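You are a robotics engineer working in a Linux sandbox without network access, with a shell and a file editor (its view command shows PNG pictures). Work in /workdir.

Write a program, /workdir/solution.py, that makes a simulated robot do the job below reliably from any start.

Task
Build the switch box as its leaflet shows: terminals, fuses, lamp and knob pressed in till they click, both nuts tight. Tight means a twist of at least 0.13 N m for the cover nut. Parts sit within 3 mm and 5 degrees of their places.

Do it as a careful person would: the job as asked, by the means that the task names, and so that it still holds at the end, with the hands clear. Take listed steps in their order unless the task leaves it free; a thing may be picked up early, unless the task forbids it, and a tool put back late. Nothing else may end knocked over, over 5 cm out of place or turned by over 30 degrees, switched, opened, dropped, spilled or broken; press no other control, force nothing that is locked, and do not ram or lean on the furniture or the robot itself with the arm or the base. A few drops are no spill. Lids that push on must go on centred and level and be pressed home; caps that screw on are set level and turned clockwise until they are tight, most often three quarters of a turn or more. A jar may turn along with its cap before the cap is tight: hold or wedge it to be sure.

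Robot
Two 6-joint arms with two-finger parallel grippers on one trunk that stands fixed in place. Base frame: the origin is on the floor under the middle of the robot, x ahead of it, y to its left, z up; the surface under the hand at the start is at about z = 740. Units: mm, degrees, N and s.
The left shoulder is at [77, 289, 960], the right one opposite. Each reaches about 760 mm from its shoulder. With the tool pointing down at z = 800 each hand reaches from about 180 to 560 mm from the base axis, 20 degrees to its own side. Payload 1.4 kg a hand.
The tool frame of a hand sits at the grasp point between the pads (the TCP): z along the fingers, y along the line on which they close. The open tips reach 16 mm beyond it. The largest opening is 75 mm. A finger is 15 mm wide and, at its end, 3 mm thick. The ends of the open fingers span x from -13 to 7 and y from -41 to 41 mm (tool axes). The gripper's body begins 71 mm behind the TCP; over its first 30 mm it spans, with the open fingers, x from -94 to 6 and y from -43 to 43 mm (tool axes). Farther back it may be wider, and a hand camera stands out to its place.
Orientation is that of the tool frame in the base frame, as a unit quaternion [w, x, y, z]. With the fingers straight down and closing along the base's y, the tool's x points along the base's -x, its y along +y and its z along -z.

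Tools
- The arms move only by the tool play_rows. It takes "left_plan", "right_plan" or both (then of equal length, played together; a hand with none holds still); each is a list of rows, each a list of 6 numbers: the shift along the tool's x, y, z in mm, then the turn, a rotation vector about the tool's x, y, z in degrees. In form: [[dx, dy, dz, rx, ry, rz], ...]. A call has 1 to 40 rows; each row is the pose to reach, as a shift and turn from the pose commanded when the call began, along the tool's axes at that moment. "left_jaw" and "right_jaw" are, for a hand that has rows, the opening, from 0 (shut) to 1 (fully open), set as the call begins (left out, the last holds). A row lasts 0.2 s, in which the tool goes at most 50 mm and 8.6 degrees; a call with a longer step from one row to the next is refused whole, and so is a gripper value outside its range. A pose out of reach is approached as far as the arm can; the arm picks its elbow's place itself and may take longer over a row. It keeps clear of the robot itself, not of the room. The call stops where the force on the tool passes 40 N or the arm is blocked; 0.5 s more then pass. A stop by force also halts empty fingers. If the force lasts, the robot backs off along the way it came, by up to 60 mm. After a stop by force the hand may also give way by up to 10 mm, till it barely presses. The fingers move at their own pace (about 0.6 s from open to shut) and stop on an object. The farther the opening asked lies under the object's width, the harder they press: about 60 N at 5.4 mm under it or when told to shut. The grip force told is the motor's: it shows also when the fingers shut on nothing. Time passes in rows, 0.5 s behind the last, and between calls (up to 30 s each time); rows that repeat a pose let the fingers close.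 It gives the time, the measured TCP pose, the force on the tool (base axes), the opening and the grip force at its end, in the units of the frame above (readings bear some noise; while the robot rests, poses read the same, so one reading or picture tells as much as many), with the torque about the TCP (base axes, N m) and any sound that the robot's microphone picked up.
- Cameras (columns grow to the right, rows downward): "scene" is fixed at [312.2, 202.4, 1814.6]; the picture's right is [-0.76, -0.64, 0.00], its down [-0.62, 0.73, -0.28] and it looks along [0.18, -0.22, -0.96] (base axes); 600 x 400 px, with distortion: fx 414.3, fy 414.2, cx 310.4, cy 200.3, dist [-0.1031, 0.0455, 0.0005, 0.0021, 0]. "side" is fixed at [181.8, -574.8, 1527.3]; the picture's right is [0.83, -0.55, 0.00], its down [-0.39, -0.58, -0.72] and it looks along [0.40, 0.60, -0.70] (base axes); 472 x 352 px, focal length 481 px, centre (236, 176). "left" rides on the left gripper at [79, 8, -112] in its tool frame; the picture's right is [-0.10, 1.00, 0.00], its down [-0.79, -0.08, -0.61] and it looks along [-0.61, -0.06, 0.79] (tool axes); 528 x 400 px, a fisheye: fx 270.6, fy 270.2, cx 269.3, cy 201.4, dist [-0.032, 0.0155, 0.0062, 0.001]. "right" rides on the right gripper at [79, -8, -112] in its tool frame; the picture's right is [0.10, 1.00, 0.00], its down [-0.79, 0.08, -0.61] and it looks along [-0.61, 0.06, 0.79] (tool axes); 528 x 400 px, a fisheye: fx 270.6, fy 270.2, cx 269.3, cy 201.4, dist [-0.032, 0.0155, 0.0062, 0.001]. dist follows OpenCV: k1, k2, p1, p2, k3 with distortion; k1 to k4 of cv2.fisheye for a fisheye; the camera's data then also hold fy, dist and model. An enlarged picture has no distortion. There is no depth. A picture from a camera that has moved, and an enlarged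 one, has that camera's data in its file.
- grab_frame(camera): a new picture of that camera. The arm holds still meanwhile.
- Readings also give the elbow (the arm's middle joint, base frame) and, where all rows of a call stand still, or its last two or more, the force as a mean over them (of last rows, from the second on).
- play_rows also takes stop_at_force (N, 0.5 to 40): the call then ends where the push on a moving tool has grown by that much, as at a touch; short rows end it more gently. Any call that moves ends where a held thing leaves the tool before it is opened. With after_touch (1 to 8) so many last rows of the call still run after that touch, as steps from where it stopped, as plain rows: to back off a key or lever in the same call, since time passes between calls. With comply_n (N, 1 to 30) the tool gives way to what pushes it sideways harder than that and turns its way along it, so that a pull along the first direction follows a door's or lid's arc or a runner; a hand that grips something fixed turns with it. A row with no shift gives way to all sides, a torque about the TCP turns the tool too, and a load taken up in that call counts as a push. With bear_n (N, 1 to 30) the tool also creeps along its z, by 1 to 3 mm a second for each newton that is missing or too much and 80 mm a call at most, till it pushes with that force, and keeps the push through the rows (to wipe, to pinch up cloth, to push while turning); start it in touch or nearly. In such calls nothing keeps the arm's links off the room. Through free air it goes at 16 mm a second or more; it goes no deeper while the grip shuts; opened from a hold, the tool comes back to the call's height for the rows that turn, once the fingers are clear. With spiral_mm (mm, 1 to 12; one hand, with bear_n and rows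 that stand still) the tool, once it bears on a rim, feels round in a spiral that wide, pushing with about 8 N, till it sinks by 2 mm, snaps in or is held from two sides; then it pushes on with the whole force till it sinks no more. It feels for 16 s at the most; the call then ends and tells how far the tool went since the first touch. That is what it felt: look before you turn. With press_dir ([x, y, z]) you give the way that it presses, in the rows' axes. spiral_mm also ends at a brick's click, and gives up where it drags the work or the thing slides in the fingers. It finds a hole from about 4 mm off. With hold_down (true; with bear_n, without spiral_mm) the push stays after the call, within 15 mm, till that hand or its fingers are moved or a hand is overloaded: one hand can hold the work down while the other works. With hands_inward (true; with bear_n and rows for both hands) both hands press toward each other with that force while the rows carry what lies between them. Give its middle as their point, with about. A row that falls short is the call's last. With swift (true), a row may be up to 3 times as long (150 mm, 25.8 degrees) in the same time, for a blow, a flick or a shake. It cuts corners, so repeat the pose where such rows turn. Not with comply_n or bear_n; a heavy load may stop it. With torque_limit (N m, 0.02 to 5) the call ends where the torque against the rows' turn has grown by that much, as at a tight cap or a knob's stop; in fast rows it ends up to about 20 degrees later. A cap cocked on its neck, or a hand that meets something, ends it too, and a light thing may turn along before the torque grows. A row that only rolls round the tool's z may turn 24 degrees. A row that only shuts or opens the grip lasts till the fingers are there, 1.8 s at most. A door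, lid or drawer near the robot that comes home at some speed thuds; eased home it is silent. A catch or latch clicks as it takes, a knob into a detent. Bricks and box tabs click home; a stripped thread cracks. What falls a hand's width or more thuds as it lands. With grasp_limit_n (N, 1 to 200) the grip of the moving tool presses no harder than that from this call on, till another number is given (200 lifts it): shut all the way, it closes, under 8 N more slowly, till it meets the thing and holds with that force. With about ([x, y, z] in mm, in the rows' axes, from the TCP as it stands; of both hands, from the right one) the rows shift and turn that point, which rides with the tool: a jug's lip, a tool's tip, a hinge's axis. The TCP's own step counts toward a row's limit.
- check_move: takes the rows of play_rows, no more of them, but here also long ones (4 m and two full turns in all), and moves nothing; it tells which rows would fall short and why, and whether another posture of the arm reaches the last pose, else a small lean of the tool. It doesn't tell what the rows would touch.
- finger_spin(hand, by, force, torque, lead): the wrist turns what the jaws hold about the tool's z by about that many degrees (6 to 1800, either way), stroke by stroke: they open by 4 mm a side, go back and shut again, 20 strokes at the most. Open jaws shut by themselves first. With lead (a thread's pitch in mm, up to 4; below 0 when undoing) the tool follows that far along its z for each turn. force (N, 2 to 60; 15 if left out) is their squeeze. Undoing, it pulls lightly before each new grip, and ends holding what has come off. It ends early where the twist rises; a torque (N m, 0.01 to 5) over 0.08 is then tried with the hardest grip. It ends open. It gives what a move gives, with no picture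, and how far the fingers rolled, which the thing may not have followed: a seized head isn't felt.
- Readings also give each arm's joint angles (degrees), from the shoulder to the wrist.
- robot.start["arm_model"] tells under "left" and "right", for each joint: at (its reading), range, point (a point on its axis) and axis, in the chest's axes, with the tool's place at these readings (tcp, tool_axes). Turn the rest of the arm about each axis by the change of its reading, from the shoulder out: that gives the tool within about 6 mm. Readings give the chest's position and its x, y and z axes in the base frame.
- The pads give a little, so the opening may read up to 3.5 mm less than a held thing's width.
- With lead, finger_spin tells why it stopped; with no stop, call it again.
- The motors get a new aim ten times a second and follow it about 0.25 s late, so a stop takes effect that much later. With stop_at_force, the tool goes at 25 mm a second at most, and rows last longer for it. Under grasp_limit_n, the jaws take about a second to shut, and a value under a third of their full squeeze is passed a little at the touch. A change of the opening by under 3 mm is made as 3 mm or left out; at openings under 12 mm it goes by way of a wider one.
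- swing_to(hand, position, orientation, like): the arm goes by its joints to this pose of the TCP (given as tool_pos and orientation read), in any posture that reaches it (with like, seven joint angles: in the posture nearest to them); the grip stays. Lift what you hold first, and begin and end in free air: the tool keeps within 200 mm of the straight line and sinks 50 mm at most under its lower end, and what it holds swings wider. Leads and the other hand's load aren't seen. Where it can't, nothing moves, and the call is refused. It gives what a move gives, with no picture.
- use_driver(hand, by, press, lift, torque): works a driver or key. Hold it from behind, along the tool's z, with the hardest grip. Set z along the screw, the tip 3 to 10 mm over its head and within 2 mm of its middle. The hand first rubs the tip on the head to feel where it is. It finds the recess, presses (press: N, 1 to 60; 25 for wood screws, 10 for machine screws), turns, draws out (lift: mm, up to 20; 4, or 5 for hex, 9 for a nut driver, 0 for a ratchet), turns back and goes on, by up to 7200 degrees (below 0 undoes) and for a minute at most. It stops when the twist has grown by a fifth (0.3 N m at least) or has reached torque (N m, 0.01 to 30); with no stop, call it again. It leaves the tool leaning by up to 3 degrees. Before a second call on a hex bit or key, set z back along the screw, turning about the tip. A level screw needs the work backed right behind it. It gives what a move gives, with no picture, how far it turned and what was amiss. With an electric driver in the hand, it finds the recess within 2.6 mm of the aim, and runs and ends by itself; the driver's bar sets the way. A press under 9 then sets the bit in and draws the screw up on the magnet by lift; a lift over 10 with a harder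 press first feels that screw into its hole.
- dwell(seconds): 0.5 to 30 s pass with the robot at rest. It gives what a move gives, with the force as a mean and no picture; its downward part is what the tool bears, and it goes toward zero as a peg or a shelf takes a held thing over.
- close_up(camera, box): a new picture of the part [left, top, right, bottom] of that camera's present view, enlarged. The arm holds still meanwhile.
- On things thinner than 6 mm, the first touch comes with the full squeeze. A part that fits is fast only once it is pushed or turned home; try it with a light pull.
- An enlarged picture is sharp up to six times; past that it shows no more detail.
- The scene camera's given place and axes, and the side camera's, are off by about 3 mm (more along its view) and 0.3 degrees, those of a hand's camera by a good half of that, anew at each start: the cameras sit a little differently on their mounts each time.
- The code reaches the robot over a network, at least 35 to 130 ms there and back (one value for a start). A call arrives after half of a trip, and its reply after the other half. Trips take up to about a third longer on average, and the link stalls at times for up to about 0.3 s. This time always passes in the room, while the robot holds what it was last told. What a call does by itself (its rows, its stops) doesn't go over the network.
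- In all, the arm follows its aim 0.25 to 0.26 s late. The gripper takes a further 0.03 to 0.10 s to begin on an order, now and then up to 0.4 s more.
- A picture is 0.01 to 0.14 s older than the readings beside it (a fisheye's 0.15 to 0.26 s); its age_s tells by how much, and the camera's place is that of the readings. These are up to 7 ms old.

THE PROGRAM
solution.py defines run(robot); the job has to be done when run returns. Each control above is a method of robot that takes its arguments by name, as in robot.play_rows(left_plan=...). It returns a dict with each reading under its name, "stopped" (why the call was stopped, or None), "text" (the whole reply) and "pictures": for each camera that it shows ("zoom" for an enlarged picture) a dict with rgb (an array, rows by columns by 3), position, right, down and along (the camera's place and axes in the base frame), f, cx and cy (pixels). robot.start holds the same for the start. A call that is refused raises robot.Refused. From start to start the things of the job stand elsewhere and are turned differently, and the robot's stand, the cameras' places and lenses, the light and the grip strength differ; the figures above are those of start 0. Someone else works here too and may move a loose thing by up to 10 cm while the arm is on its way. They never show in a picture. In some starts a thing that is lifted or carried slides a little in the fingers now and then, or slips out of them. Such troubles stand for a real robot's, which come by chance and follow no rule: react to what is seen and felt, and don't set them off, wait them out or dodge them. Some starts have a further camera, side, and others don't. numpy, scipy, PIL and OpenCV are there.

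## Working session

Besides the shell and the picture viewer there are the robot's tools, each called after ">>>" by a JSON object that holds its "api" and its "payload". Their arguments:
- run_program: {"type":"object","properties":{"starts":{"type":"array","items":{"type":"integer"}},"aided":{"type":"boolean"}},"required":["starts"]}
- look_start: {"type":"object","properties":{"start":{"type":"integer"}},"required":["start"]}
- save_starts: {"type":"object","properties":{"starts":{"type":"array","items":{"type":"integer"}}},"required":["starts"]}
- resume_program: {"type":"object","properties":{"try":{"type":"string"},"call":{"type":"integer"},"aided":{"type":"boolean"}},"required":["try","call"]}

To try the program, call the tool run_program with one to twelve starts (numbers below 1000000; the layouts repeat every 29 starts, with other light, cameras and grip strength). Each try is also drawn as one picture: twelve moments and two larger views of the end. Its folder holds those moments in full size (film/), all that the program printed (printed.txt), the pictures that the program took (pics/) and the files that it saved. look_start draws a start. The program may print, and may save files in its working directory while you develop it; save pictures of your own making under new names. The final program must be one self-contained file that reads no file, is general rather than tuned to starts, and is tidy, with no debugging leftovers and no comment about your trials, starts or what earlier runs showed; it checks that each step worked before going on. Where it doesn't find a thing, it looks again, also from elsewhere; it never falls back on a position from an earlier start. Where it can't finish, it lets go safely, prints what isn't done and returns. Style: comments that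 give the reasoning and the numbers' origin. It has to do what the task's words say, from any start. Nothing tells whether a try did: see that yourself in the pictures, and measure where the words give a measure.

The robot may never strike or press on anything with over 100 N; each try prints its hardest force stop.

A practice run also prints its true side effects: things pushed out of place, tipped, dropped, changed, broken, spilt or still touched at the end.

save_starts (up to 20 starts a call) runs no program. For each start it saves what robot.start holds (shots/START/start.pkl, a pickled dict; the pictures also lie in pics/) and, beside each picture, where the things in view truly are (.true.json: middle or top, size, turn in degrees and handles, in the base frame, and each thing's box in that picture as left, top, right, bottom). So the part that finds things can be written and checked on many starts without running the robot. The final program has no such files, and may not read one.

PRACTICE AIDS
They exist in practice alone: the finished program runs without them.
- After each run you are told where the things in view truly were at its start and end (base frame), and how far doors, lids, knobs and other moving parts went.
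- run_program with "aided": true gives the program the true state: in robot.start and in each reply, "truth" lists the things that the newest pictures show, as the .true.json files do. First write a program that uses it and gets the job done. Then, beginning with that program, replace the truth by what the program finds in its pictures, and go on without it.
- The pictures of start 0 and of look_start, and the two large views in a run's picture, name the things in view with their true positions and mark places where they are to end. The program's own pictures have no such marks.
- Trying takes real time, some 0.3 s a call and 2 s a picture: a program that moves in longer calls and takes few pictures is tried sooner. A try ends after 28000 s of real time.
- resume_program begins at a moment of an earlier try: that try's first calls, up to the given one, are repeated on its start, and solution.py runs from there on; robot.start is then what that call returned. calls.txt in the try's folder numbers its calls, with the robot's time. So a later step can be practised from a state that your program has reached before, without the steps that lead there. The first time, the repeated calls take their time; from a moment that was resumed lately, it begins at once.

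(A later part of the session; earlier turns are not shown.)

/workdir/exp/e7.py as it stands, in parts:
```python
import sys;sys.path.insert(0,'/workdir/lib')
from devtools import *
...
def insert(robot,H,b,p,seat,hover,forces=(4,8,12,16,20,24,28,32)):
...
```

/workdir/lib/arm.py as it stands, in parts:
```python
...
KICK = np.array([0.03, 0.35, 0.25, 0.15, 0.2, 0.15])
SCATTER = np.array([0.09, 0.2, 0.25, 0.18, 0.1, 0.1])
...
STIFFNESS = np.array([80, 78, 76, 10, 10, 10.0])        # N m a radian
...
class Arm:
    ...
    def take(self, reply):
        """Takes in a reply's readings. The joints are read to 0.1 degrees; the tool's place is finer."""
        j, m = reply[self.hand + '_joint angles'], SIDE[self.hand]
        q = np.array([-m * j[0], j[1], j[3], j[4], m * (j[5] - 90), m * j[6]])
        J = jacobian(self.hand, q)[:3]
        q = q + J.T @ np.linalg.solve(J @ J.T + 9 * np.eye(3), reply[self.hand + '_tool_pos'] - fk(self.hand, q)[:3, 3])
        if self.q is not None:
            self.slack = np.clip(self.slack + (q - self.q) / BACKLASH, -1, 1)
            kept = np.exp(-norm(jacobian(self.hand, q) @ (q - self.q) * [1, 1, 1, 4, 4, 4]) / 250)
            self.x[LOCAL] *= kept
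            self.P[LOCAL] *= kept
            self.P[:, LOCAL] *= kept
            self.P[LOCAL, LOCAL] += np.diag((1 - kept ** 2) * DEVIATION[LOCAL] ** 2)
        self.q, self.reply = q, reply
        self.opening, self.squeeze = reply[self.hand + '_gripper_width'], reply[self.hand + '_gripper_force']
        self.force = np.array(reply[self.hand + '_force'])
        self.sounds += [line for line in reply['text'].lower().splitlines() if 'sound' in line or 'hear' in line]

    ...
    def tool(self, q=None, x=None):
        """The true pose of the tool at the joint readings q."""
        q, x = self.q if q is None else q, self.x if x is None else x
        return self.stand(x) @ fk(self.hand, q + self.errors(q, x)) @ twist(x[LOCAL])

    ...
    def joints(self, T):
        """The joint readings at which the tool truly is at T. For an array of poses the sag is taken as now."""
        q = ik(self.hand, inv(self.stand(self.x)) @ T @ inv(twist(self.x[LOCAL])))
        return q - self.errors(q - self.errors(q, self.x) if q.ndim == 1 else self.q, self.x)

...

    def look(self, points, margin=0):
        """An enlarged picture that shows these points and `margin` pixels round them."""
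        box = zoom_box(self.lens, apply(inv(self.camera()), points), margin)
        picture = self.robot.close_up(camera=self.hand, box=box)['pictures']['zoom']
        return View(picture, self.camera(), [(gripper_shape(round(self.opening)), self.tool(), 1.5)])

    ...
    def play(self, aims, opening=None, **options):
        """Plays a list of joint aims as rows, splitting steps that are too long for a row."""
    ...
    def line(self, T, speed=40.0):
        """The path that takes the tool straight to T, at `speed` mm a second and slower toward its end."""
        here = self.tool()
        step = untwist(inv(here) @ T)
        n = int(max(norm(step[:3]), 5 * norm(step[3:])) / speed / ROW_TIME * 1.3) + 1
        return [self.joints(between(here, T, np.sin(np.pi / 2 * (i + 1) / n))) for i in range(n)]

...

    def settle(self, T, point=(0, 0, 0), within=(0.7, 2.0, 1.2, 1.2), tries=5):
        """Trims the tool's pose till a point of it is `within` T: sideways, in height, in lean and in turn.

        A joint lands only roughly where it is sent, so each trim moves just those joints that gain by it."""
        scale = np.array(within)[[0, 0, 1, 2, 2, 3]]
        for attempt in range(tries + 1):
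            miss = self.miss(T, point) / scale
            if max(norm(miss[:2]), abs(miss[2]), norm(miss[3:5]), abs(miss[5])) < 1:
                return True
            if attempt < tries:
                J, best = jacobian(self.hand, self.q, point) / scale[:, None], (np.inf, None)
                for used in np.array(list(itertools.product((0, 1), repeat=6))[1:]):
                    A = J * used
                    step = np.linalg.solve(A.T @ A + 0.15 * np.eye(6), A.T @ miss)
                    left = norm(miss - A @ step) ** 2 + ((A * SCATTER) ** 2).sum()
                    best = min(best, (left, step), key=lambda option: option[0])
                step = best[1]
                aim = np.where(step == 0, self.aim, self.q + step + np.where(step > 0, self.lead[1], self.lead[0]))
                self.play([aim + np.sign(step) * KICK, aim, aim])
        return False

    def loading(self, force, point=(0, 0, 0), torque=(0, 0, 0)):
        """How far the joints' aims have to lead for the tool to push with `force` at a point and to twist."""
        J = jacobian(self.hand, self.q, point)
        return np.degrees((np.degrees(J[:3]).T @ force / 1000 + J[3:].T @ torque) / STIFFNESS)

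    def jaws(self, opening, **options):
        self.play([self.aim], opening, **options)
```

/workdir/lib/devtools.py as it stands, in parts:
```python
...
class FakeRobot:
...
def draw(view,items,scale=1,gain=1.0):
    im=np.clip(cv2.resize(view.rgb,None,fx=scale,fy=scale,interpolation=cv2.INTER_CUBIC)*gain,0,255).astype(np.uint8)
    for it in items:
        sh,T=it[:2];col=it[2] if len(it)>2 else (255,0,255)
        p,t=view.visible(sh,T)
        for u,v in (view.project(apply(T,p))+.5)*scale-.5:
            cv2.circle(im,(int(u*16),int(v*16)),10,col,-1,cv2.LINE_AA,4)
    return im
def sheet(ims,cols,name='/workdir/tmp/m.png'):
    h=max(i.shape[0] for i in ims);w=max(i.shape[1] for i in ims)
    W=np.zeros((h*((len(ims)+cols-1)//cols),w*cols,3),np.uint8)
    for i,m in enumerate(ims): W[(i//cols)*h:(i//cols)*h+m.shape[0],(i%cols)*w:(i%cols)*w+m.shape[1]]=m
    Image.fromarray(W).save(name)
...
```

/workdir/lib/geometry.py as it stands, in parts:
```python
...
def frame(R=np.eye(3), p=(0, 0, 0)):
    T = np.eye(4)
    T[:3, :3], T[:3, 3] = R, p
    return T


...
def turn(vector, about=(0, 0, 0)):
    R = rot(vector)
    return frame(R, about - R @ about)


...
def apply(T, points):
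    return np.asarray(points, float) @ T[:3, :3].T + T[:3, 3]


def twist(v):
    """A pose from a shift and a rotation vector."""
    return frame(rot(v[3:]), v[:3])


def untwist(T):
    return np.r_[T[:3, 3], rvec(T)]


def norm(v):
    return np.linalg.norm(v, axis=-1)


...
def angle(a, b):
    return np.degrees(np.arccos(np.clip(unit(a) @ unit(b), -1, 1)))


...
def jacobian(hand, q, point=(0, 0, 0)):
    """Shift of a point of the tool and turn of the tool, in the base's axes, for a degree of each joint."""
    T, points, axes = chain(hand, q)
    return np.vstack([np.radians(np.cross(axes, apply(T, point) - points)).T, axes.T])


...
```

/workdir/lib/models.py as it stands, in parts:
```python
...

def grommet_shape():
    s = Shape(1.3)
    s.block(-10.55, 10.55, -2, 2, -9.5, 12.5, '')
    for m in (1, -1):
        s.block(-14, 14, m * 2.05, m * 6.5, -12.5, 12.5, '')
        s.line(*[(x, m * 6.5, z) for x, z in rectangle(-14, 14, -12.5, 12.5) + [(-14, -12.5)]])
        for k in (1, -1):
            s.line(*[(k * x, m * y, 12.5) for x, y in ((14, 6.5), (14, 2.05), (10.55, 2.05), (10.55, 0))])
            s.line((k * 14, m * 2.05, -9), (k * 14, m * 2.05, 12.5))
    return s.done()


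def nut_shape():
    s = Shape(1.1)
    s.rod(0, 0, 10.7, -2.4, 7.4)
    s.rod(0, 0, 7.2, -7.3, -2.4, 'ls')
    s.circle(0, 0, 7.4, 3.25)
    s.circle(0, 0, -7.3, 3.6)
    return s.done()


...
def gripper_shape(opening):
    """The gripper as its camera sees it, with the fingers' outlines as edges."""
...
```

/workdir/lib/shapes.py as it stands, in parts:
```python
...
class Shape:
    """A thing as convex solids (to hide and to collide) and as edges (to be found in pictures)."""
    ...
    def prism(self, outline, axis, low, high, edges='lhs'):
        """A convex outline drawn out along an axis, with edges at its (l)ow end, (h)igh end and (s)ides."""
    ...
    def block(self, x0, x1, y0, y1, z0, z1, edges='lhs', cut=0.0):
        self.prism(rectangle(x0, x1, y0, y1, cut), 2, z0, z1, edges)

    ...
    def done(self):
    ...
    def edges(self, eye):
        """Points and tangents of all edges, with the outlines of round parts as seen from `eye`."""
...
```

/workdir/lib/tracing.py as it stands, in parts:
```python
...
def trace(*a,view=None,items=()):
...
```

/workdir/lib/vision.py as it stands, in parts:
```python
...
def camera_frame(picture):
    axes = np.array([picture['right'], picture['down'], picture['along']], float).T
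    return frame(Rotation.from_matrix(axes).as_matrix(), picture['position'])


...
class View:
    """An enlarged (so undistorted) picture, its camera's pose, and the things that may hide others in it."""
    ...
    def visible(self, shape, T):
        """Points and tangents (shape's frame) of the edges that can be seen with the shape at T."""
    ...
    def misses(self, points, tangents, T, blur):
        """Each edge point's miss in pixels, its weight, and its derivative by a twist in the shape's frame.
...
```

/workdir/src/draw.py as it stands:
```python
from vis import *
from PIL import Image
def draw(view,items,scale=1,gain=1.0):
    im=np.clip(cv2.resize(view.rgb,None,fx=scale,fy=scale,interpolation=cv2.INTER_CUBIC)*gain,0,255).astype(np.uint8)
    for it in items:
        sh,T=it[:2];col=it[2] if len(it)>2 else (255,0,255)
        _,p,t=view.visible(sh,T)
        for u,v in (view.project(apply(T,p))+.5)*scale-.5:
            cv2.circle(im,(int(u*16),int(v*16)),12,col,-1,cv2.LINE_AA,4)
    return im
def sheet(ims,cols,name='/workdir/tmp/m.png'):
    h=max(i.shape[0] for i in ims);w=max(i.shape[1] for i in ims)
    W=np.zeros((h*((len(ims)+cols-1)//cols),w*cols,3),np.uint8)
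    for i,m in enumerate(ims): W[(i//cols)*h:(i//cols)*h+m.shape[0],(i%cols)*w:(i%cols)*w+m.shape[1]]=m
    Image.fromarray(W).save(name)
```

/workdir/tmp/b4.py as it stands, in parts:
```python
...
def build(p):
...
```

View /workdir/tmp/m.png

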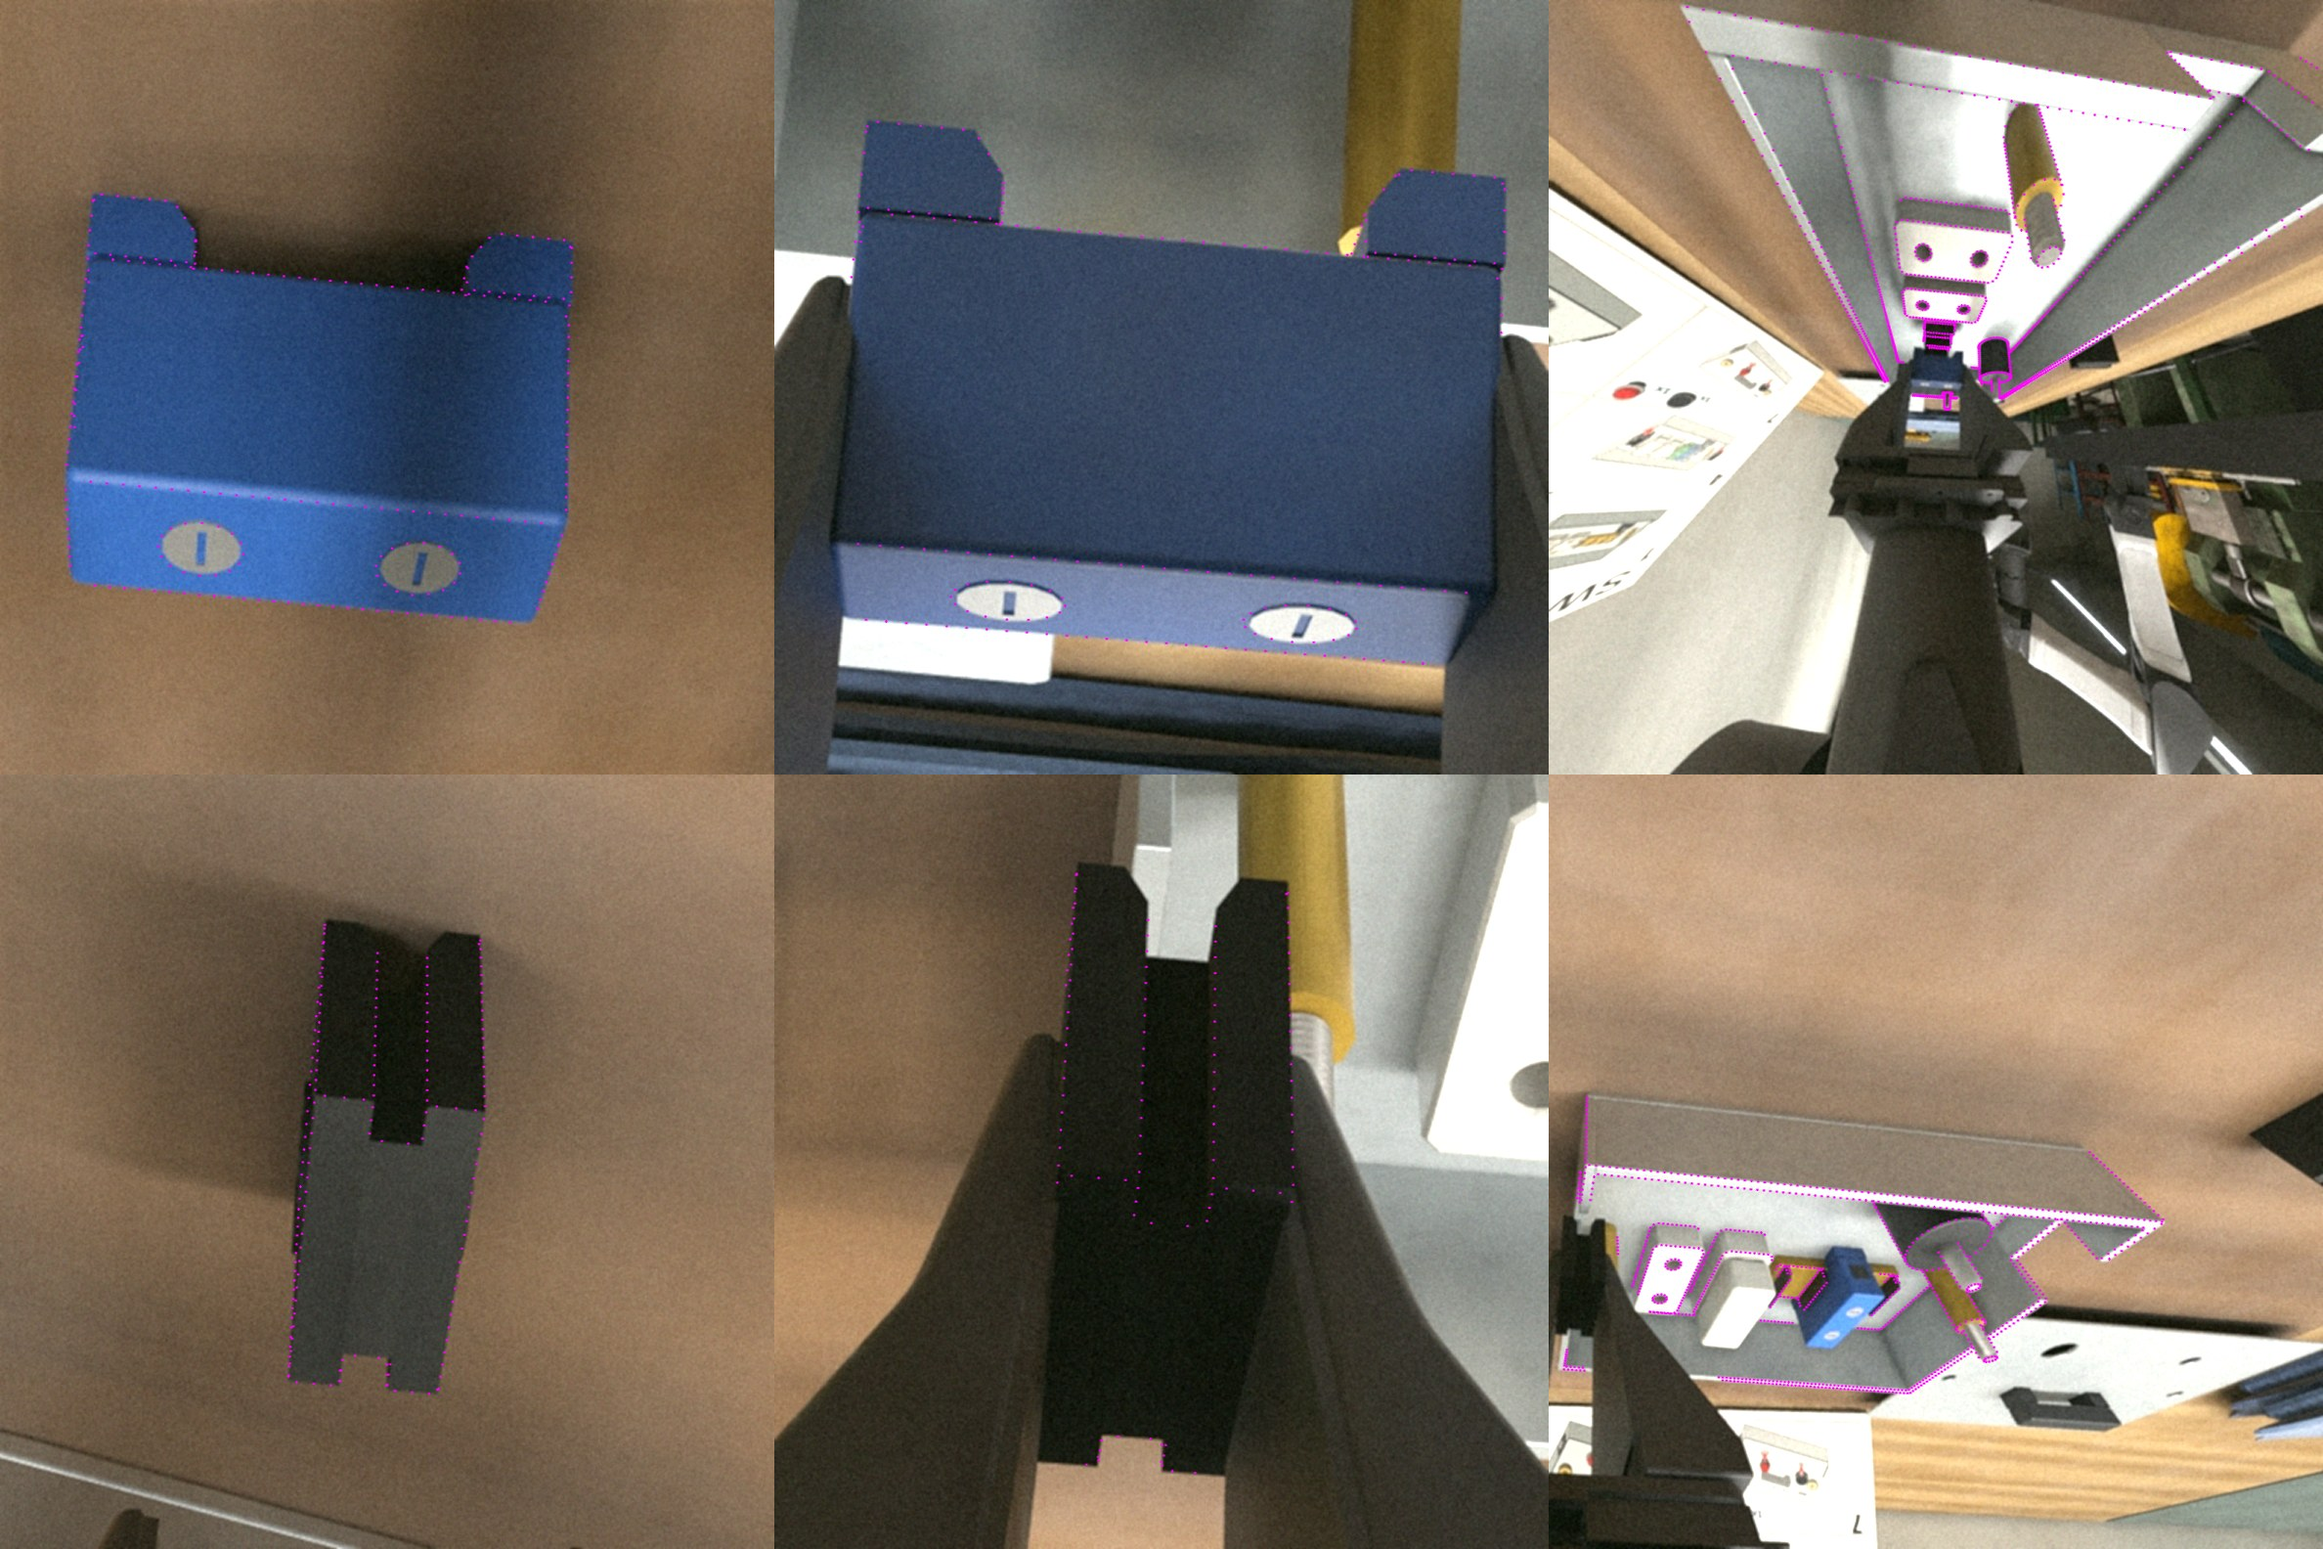

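```bash
cd /workdir && python3 - <<'E'
import json,glob
seen={}
for f in sorted(glob.glob('shots/5/pics/*.true.json')):
    for t in json.load(open(f))['things']:
        if t['name'] not in seen: seen[t['name']]=1;print({k:v for k,v in t.items() if k not in('box',)})
E
cat tmp/fitlib.py; cat tmp/fitparts.py | head -40; ls runs/012_start5/pics | grep png | tr '\n' ' '; cat runs/013_start5/printed.txt | tail
```

```text
{'name': 'cable grommet', 'centre': [409.0, -7.0, 765.0], 'size': [13.0, 28.0, 25.0], 'yaw': -76.0, 'tilt': 0, 'foot_top_z': [752.0, 777.0]}
{'name': 'cover panel', 'centre': [606.0, 195.0, 776.0], 'size': [185.0, 120.0, 24.0], 'yaw': -90.0, 'tilt': 0, 'foot_top_z': [764.0, 788.0]}
{'name': 'grey terminal', 'centre': [647.0, -292.0, 759.0], 'size': [14.0, 40.0, 28.0], 'yaw': 33.0, 'tilt': 90, 'foot_top_z': [752.0, 766.0]}
{'name': 'blue terminal', 'centre': [421.0, -270.0, 766.0], 'size': [14.0, 40.0, 28.0], 'yaw': -90.0, 'tilt': 0, 'foot_top_z': [752.0, 780.0]}
{'name': 'green terminal', 'centre': [448.0, -197.0, 759.0], 'size': [14.0, 40.0, 28.0], 'yaw': 89.0, 'tilt': 90, 'foot_top_z': [752.0, 766.0]}
{'name': 'fuse carrier', 'centre': [559.0, -173.0, 761.0], 'size': [18.0, 42.0, 28.0], 'yaw': -89.0, 'tilt': 90, 'foot_top_z': [752.0, 770.0]}
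{'name': 'cover nut', 'centre': [407.0, 285.0, 759.0], 'size': [22.0, 22.0, 15.0], 'yaw': -71.0, 'tilt': 0, 'foot_top_z': [752.0, 767.0]}
{'name': 'pilot lamp', 'centre': [556.0, -325.0, 768.0], 'size': [22.0, 22.0, 32.0], 'yaw': 90.0, 'tilt': 0, 'foot_top_z': [752.0, 784.0]}
{'name': 'fluted knob', 'centre': [479.0, -266.0, 760.0], 'size': [28.0, 28.0, 16.0], 'yaw': 68.0, 'tilt': 0, 'foot_top_z': [752.0, 768.0]}
{'name': 'switch box', 'centre': [521.0, -30.0, 781.0], 'size': [183.0, 118.0, 58.0], 'yaw': -90.0, 'tilt': 0, 'foot_top_z': [752.0, 810.0]}
{'name': 'assembly board', 'centre': [521.0, -30.0, 752.0], 'size': [660.0, 320.0, 24.0], 'yaw': -90.0, 'tilt': 0, 'foot_top_z': [740.0, 764.0]}
import sys,pickle,json;sys.path.insert(0,'/workdir/src')
from draw import *
def bundle(build,par,groups,free,blurs=(4,3,2,1.5,1.2,1.2),sig=3.):
    """groups: list of [views,T]; optimises poses and the free parameters"""
    p0=dict(par);par=dict(par)
    for blur in blurs:
      for it in range(2):
        sh=build(par);n=len(free);N=n+6*len(groups);H=np.zeros((N,N));b=np.zeros(N);fs=[]
        shs=[build(dict(par,**{k:par[k]+1e-3})) for k in free]
        for g,(views,T) in enumerate(groups):
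            for v in views:
                keep,p,t=v.visible(sh,T)
                if len(p)<4: continue
                miss,w,S=edge_terms(v,p,t,inv(v.T)@T,blur);eye=apply(inv(T),v.T[:3,3])
                J=np.zeros((len(p),N));J[:,n+6*g:n+6*g+6]=S;n0=len(sh.edges(eye)[0])
                for i,s2 in enumerate(shs):
                    e=s2.edges(eye)[0]
                    if len(e)==n0: J[:,i]=((e[keep]-p)/1e-3*S[:,:3]).sum(1)
                H+=(J*w[:,None]).T@J/blur**2;b+=(J*w[:,None]).T@miss/blur**2;fs.append(w.mean())
        H[range(n),range(n)]+=1/sig**2;b[:n]+=np.array([p0[k]-par[k] for k in free])/sig**2
        H[range(n,N),range(n,N)]+=1e-2
        d=np.linalg.solve(H,b)
        for i,k in enumerate(free): par[k]+=d[i]
        for g in range(len(groups)): groups[g][1]=groups[g][1]@twist(d[n+6*g:n+6*g+6])
    sd=np.sqrt(np.diag(np.linalg.inv(H)))
    print(' '.join(f'{k}={par[k]:.2f}({sd[i]:.2f})' for i,k in enumerate(free)),'found',np.round(fs,2))
    return par
def fingers(w):
    s=Shape(3)
    for m in(1,-1):
        s.hulls.append(np.array([(x,m*(w/2+y),z) for x,z,t in[(6.5,16,2),(-5.5,16,2),(6.5,-10,7),(-30,-10,7)] for y in(0,t)]))
        s.hulls.append(np.array([(x,m*(w/2+y),z) for x,z,t in[(6.5,-10,7),(-30,-10,7),(6.5,-66,27),(-85,-66,27)] for y in(0,t)]))
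    s.block(-94,6.5,-45,45,-100,-66,'')
    return s.done()
def hv(p):
    v=View(p)
    if p['cam'] in SIDE: v.covers=[(fingers(p['r'][p['cam']+'_gripper_width']),pose(p['r'],p['cam']),2.5)]
    return v
from fitlib import *
from types import SimpleNamespace as NS
def term(par):
    p=NS(**par);s=Shape(1.2)
    s.block(-p.L,p.L,-p.W,p.W,p.zb,p.zt)
    for m in(1,-1):
        s.prism([(m*p.fo,p.zb),(m*p.fo,p.z0),(m*p.fc,p.z0),(m*p.fi,p.zc),(m*p.fj,p.zb)],1,-p.fw,p.fw)
        s.circle(m*p.sx,0,p.zt+.2,p.sr)
        x=m*(p.L+.1);s.line((x,-p.ww,p.w0),(x,p.ww,p.w0),(x,p.ww,p.w1),(x,-p.ww,p.w1),(x,-p.ww,p.w0))
    return s.done()
def fuse(par):
    p=NS(**par);s=Shape(1.2)
    s.block(-p.L,p.L,-p.W,p.W,p.zb,p.zt)
    for m in(1,-1):
        s.rod(m*p.px,0,p.pr,p.pz,p.zb,'hs');s.circle(m*p.px,0,p.z0,p.tr)
    return s.done()
def grom(par):
    p=NS(**par);s=Shape(1.2)
    for m in(1,-1):
        s.block(-p.L,p.L,m*p.g,m*p.W,-p.H,p.H,'')
        y=m*p.W;s.line((-p.L,y,p.H),(p.L,y,p.H),(p.L,y,-p.H),(-p.L,y,-p.H),(-p.L,y,p.H))
        for k in(1,-1): s.line((k*p.L,y,p.H),(k*p.L,m*p.g,p.H),(k*p.c,m*p.g,p.H),(k*p.c,0,p.H));s.line((k*p.L,y,-p.H),(k*p.L,m*p.g,-p.H),(k*p.L,m*p.g,p.H))
    s.block(-p.c,p.c,-p.g,p.g,-p.H+3,p.H,'')
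    return s.done()
def nut(par):
    p=NS(**par);s=Shape(1.2)
    s.rod(0,0,p.r,p.zb,p.zt);s.rod(0,0,p.cr,p.z0,p.zb,'ls');s.circle(0,0,p.zt,p.hr)
    return s.done()
def knob(par):
    p=NS(**par);s=Shape(1.2)
    s.rod(0,0,p.r,p.z0,p.zb,'ls');s.circle(0,0,p.zt,p.tr)
    return s.done()
def lamp(par):
    p=NS(**par);s=Shape(1.2)
    s.rod(0,0,p.lr,p.b1,p.zt,'lhs');s.rod(0,0,p.br,p.b0,p.b1);s.rod(0,0,p.r,-16,p.b0,'s');s.rod(0,0,p.hr,-16,p.hh)
    return s.done()
def cover(par):
    p=NS(**par);s=Shape(2.5)
    s.block(-p.X,p.X,-p.Y,p.Y,p.z0,0,'lh',3.)
    for x,y,r in((p.sx,p.sy,p.sr),(p.sx,-p.sy,p.sr),(p.kx,p.ky,p.kr),(p.lx,p.ly,p.lr)): s.circle(x,y,0,r)
000_left.png 000_right.png 000_scene.png 000_side.png 006_zoom.png 007_zoom.png 010_zoom.png 012_zoom.png 015_zoom.png 019_zoom.png 026_zoom.png 027_zoom.png 031_zoom.png 035_zoom.png 039_zoom.png 042_zoom.png 049_zoom.png 057_zoom.png 062_zoom.png 063_zoom.png 071_zoom.png 084_zoom.png 085_zoom.png 090_zoom.png 098_zoom.png 100_zoom.png 101_zoom.png 103_zoom.png 121_zoom.png 122_zoom.png 125_zoom.png 137_zoom.png 139_zoom.png 140_zoom.png 145_zoom.png 205.1 [487.6, -113.1, 826.5] [4.2, 3.0, -0.7] None ['1.16 times; it has an f, cx and cy of its own']
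206.2 [490.5, -111.6, 821.9] [3.3, 1.3, -0.4] None []
224.6 [491.8, -111.3, 816.3] [1.2, -1.2, 9.6] None ['the right tool went since the first touch: [0.8, 0.1, -0.4]']
226.8 [492.1, -111.3, 814.2] [-3.4, -1.2, 21.0] None []
227.8 [492.2, -111.2, 814.2] [-3.6, -2.0, 19.7] None []
dict_keys(['stopped', 'text', '3.58 times; it has an f, cx and cy of its own', 'truth', 'pictures'])
```

```bash
mkdir -p /workdir/tmp && cd /workdir && cat > tmp/bundle.py <<'E'
import sys;sys.path.insert(0,'/workdir/lib')
from devtools import *
from types import SimpleNamespace as NS
def loadpic(f):
    p=json.load(open(f[:-3]+'json'));p['rgb']=np.array(Image.open(f).convert('RGB'));return p
def loadview(f):
    p=loadpic(f);return View(p,camera_frame(p))
def bundle(build,par,groups,free,blurs=(4,3,2,1.5,1.2,1.2),sig=2.):
    p0=dict(par);par=dict(par)
    for blur in blurs:
      for it in range(2):
        sh=build(NS(**par));n=len(free);N=n+6*len(groups);H=np.zeros((N,N));b=np.zeros(N);fs=[]
        shs=[build(NS(**dict(par,**{k:par[k]+1e-3}))) for k in free]
        for g,(views,T) in enumerate(groups):
            for v in views:
                p,t=v.visible(sh,T)
                if len(p)<4: continue
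                eye=apply(inv(T),v.T[:3,3]);E=sh.edges(eye)[0];keep=cKDTree(E).query(p)[1]
                miss,w,S=v.misses(p,t,T,blur)
                J=np.zeros((len(p),N));J[:,n+6*g:n+6*g+6]=S
                for i,s2 in enumerate(shs):
                    e=s2.edges(eye)[0]
                    if len(e)==len(E): J[:,i]=((e[keep]-p)/1e-3*S[:,:3]).sum(1)
                H+=(J*w[:,None]).T@J/blur**2;b+=(J*w[:,None]).T@miss/blur**2;fs.append(w.mean())
        H[range(n),range(n)]+=1/sig**2;b[:n]+=np.array([p0[k]-par[k] for k in free])/sig**2
        H[range(n,N),range(n,N)]+=1e-2
        d=np.linalg.solve(H,b)
        for i,k in enumerate(free): par[k]+=d[i]
        for g in range(len(groups)): groups[g][1]=groups[g][1]@twist(d[n+6*g:n+6*g+6])
    sd=np.sqrt(np.diag(np.linalg.inv(H)))
    print(' '.join(f'{k}={par[k]:.2f}({sd[i]:.2f})' for i,k in enumerate(free)),'found',np.round(fs,2))
    return par
def pnp(view,obj,uv):
    K=np.array([[view.f,0,view.centre[0]],[0,view.f,view.centre[1]],[0,0,1]])
    ok,r,t=cv2.solvePnP(np.array(obj,float),np.array(uv,float),K,None,flags=cv2.SOLVEPNP_SQPNP)
    return view.T@frame(cv2.Rodrigues(r)[0],t.ravel())
E
cat > tmp/g1.py <<'E'
from bundle import *
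def grom(p):
    s = Shape(1.0)
    s.prism([(-p.c,12.5),(p.c,12.5),(p.c,p.cz),(p.c-1.5,-9.5),(-p.c+1.5,-9.5),(-p.c,p.cz)],1,-p.g,p.g,'')
    for m in (1, -1):
        o=[(m*p.W,12.5),(m*p.g,12.5),(m*p.g,p.fz),(m*p.fy,-12.5),(m*p.W,-12.5)]
        s.prism(o,0,-p.L,p.L,'lh')
        for y,z in (o[0],o[3],o[4]): s.line((-p.L,y,z),(p.L,y,z))
        s.line((m*p.L,p.g,12.5),(m*p.c,p.g,12.5),(m*p.c,-p.g,12.5),(m*p.L,-p.g,12.5))
        s.line((m*p.c,p.g,p.cz),(m*p.c,-p.g,p.cz))
    return s.done()
par=dict(c=10.55,cz=-7.5,g=2.05,W=6.5,fz=-9.5,fy=3.5,L=14)
D='/workdir/runs/012_start5/pics/'
v1,v2,v3=[loadview(D+f+'_zoom.png') for f in('125','140','137')]
k=2376/2352/1.5
o=[(-14,6.5,-12.5),(-14,-6.5,-12.5),(-14,-6.5,12.5),(-14,6.5,12.5),(14,-6.5,12.5),(14,6.5,12.5)]
o=[(x,-y,z) for x,y,z in o]
T1=pnp(v1,o,(np.array([(331,933),(486,947),(490,1122),(320,1108),(444,1409),(293,1398)])-[0,784])*k)
T2=pnp(v2,o[:4]+[(14,-2,12.5),(14,2,12.5)],(np.array([(1091,874),(1304,892),(1308,1216),(1072,1191),(1112,1484),(1180,1490)])-[784,784])*k)
sh=grom(NS(**par))
for v in (v2,v3):
    v.screens=[(gripper_shape(12),v.T@inv(Arm(FakeRobot(5),'right').mount@twist([-.2,0,1.9,0,0,0])),1.5)]
T3=v3.T@inv(v2.T)@T2
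G=[[[v1],T1],[[v2],T2],[[v3],T3]]
par=bundle(grom,par,G,['c','cz','g','fz','fy'])
par=bundle(grom,par,G,['c','cz','g','fz','fy','W','L'])
for (v,),T in G: print(untwist(inv(v.T)@T),angle(T[:3,2],Z))
sheet([draw(v,[(grom(NS(**par)),T)],1.3,1.8) for (v,),T in G],3)
E
cd tmp && python3 g1.py
```

```text
c=10.54(0.05) cz=-7.34(0.13) g=2.05(0.01) fz=-9.51(0.15) fy=3.53(0.07) found [0.77 0.67 0.67]
c=10.20(0.12) cz=-7.24(0.13) g=2.02(0.02) fz=-9.44(0.15) fy=3.51(0.08) W=6.38(0.04) L=13.58(0.14) found [0.78 0.7  0.69]
[   4.46  -55.76  173.61  -91.22 -101.21  -47.78] 3.119319822575479
[   1.18  -12.43  142.19  -90.08 -100.34  -49.2 ] 2.061157052843012
[   1.22  -12.39  142.02  -90.79 -101.14  -48.24] 2.3347941953077864
```

View /workdir/tmp/m.png

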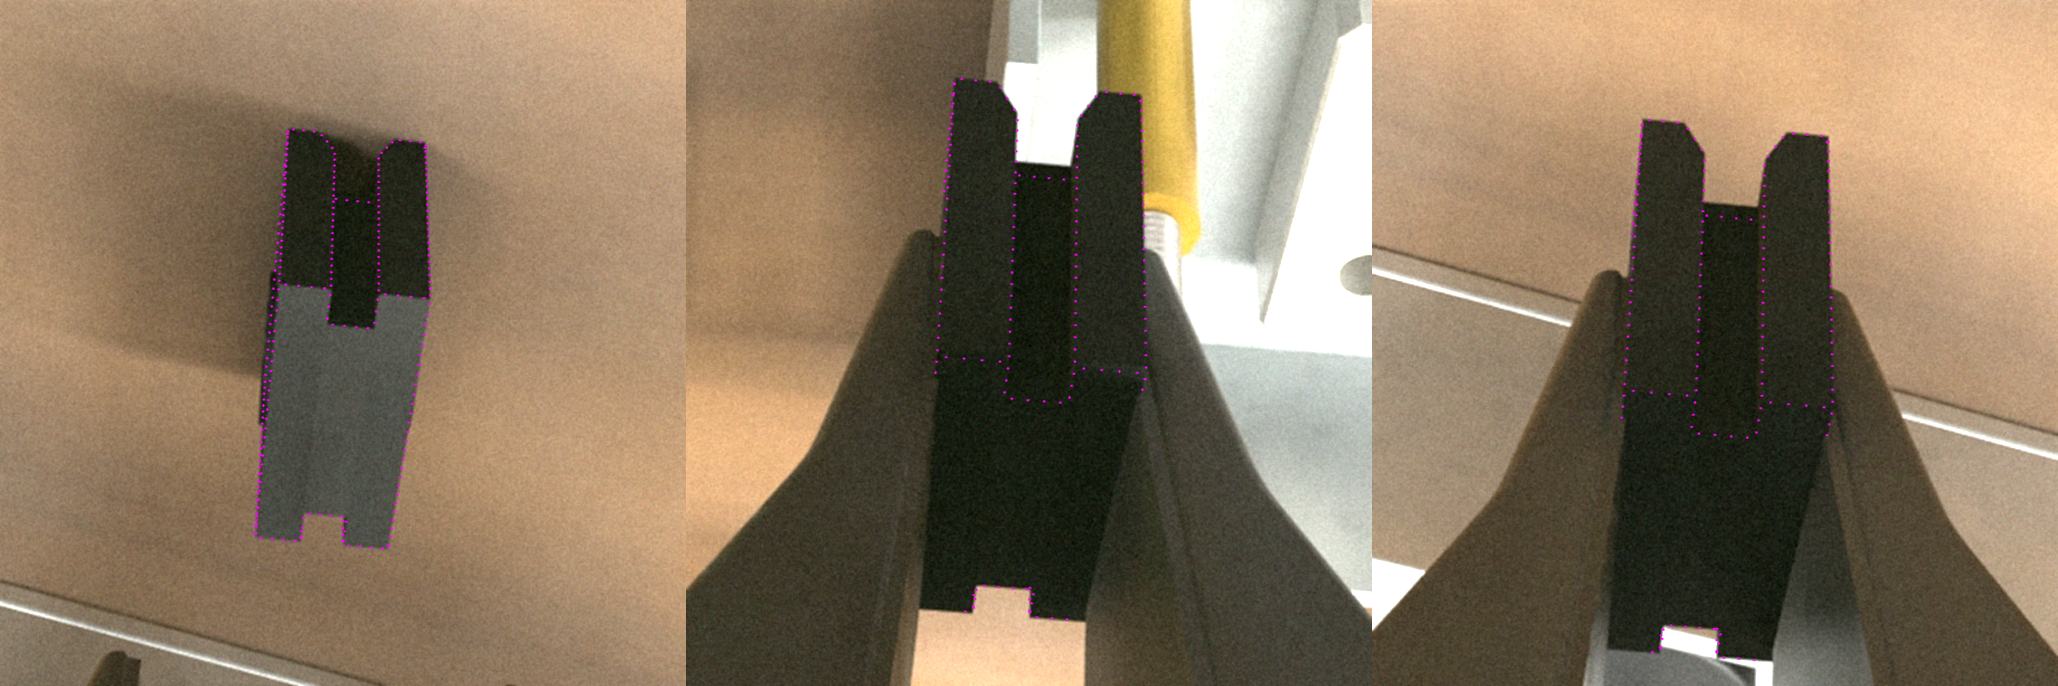

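```bash
cd /workdir && python3 - <<'E'
import re
p='lib/models.py';s=open(p).read()
a=s.index('def grommet_shape');b=s.index('def nut_shape')
s=s[:a]+'''def grommet_shape():
    s = Shape(1.3)
    s.block(-10.55, 10.55, -2.05, 2.05, -8.6, 12.5, '')
    for m in (1, -1):
        flange = [(m * y, z) for y, z in ((6.5, 12.5), (6.5, -12.5), (3.53, -12.5), (2.05, -9.5), (2.05, 12.5))]
        s.prism(flange, 0, -14, 14, 'lh')
        for y, z in flange[:3]:
            s.line((-14, y, z), (14, y, z))
        s.line(*[(m * x, y, 12.5) for x, y in ((14, 2.05), (10.55, 2.05), (10.55, -2.05), (14, -2.05))])
        s.line((m * 10.55, 2.05, -8.6), (m * 10.55, -2.05, -8.6))
    return s.done()


'''+s[b:]
open(p,'w').write(s)

p='lib/arm.py';s=open(p).read()
a=s.index('    def settle(');
s=s[:a]+'''    def settle(self, T, point=(0, 0, 0), within=(0.7, 2.0, 1.2, 1.2), tries=5):
        """Trims the tool's pose till a point of it is `within` T: sideways, in height, in lean and in turn.

        A joint lands only roughly where it is sent, so each trim moves just those joints that gain by it.
        The sideways miss is taken as it will be once the shoulder has made up for the miss in height."""
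        for attempt in range(tries + 1):
            J = jacobian(self.hand, self.q, point)
            measure = np.eye(6)
            measure[:2, 2] = -J[:2, 1] / J[2, 1]
            measure /= np.array(within)[[0, 0, 1, 2, 2, 3], None]
            miss = measure @ self.miss(T, point)
            trace('  settle', attempt, miss)
            if max(norm(miss[:2]), abs(miss[2]), norm(miss[3:5]), abs(miss[5])) < 1 + 0.08 * attempt:
                return True
            if attempt < tries:
                best = (np.inf, None)
                for used in np.array(list(itertools.product((0, 1), repeat=6))[1:]):
                    A = measure @ J * used
                    step = np.linalg.solve(A.T @ A + 0.15 * np.eye(6), A.T @ miss)
                    left = norm(miss - A @ step) ** 2 + ((A * SCATTER) ** 2).sum()
                    best = min(best, (left, step), key=lambda option: option[0])
                step = best[1]
                aim = np.where(step == 0, self.slack_aim(), self.q + step + np.where(step > 0, *self.lead[::-1]))
                self.play([aim + np.sign(step) * KICK, aim, aim])
        return False

    def slack_aim(self):
        """The aim at which no joint strains against its friction, so that none creeps."""
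        return self.q + self.lead.mean(axis=0)

    def raised(self, T, point, height):
        """The pose from which the shoulder alone lowers a point of the tool by `height` to where it is at T."""
        q = self.joints(T)
        return self.tool(q + np.eye(6)[1] * height / jacobian(self.hand, q, point)[2, 1])

    def lowering(self, height, point):
        """Aims that lower a point of the tool by the shoulder alone: the other joints stick, and add no error."""
        step = -height / jacobian(self.hand, self.q, point)[2, 1]
        return [self.slack_aim() + np.eye(6)[1] * (np.ptp(self.lead[:, 1]) / 2 + share * step)
                for share in (0.3, 0.7, 1, 1)]

    def loading(self, force, point=(0, 0, 0), torque=(0, 0, 0)):
        """How far the joints' aims have to lead for the tool to push with `force` at a point and to twist."""
        J = jacobian(self.hand, self.q, point)
        return np.degrees((np.degrees(J[:3]).T @ force / 1000 + J[3:].T @ torque) / STIFFNESS)

    def pressing(self, T, point, force, rows=3):
        """Aims that lead evenly to a push of `force` down through a point of the tool, the tool being at T."""
        load = self.loading(-Z * force, point)
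        aim = self.joints(T) + load + self.lead.mean(axis=0) + np.ptp(self.lead, axis=0) / 2 * [0, 1, 1, 0, 0, 0]
        return aim

    def ramp(self, aim, rows, first=()):
        """Goes evenly to an aim, after the aims `first`."""
        start = first[-1] if len(first) else self.aim
        self.play([*first, *np.linspace(start, aim, rows + 1)[1:], aim])

    def jaws(self, opening, **options):
        self.play([self.aim], opening, **options)
'''
s=s.replace('''    def look(self, points, margin=0):
        """An enlarged picture that shows these points and `margin` pixels round them."""''','''    def look(self, points, margin=0):
        """An enlarged picture that shows these points, and spans at least `margin` pixels to each side."""''')
s=s.replace("self.sounds += [line for line in reply['text'].lower().splitlines() if 'sound' in line or 'hear' in line]","self.sounds += [line for line in reply['text'].splitlines() if line.startswith('heard')]")
open(p,'w').write(s)
E
grep -n "heard\|stopped" -r runs/*/trace.txt runs/*/printed.txt | cut -c1-200 | head -20
```

```text
runs/012_start5/trace.txt:31:[62 160s] F 12 [ 1.95  0.63  2.96  0.36 -0.28 -0.07] [ 4.9  1.5 15.2] 39.10 ['heard: snap'] 
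runs/012_start5/trace.txt:52:heard: snap 
runs/012_start5/trace.txt:71:[93 240s] F 12 [ 2.31  0.76  1.13 -0.16 -0.56  0.02] [ 2.   0.1 14.6] 41.00 ['heard: snap'] 
runs/012_start5/trace.txt:92:heard: snap 
runs/005_start4/printed.txt:22:chest axes: [[1.0, 0.0, 0.0], [0.0, 1.0, 0.0], [0.0, 0.0, 1.0]] ['stopped', 'text', 'time_s', 'left_tool_pos', 'left_orientation', 'left_force', 'left_wrist_torque', 'le
runs/012_start5/printed.txt:13:    raise Blocked(self.reply['stopped'])
runs/012_start5/printed.txt:14:arm.Blocked: stopped in row 3 (right hand): the arm was blocked; the commanded pose is now the measured one
runs/013_start5/printed.txt:6:dict_keys(['stopped', 'text', '3.58 times; it has an f, cx and cy of its own', 'truth', 'pictures'])
```

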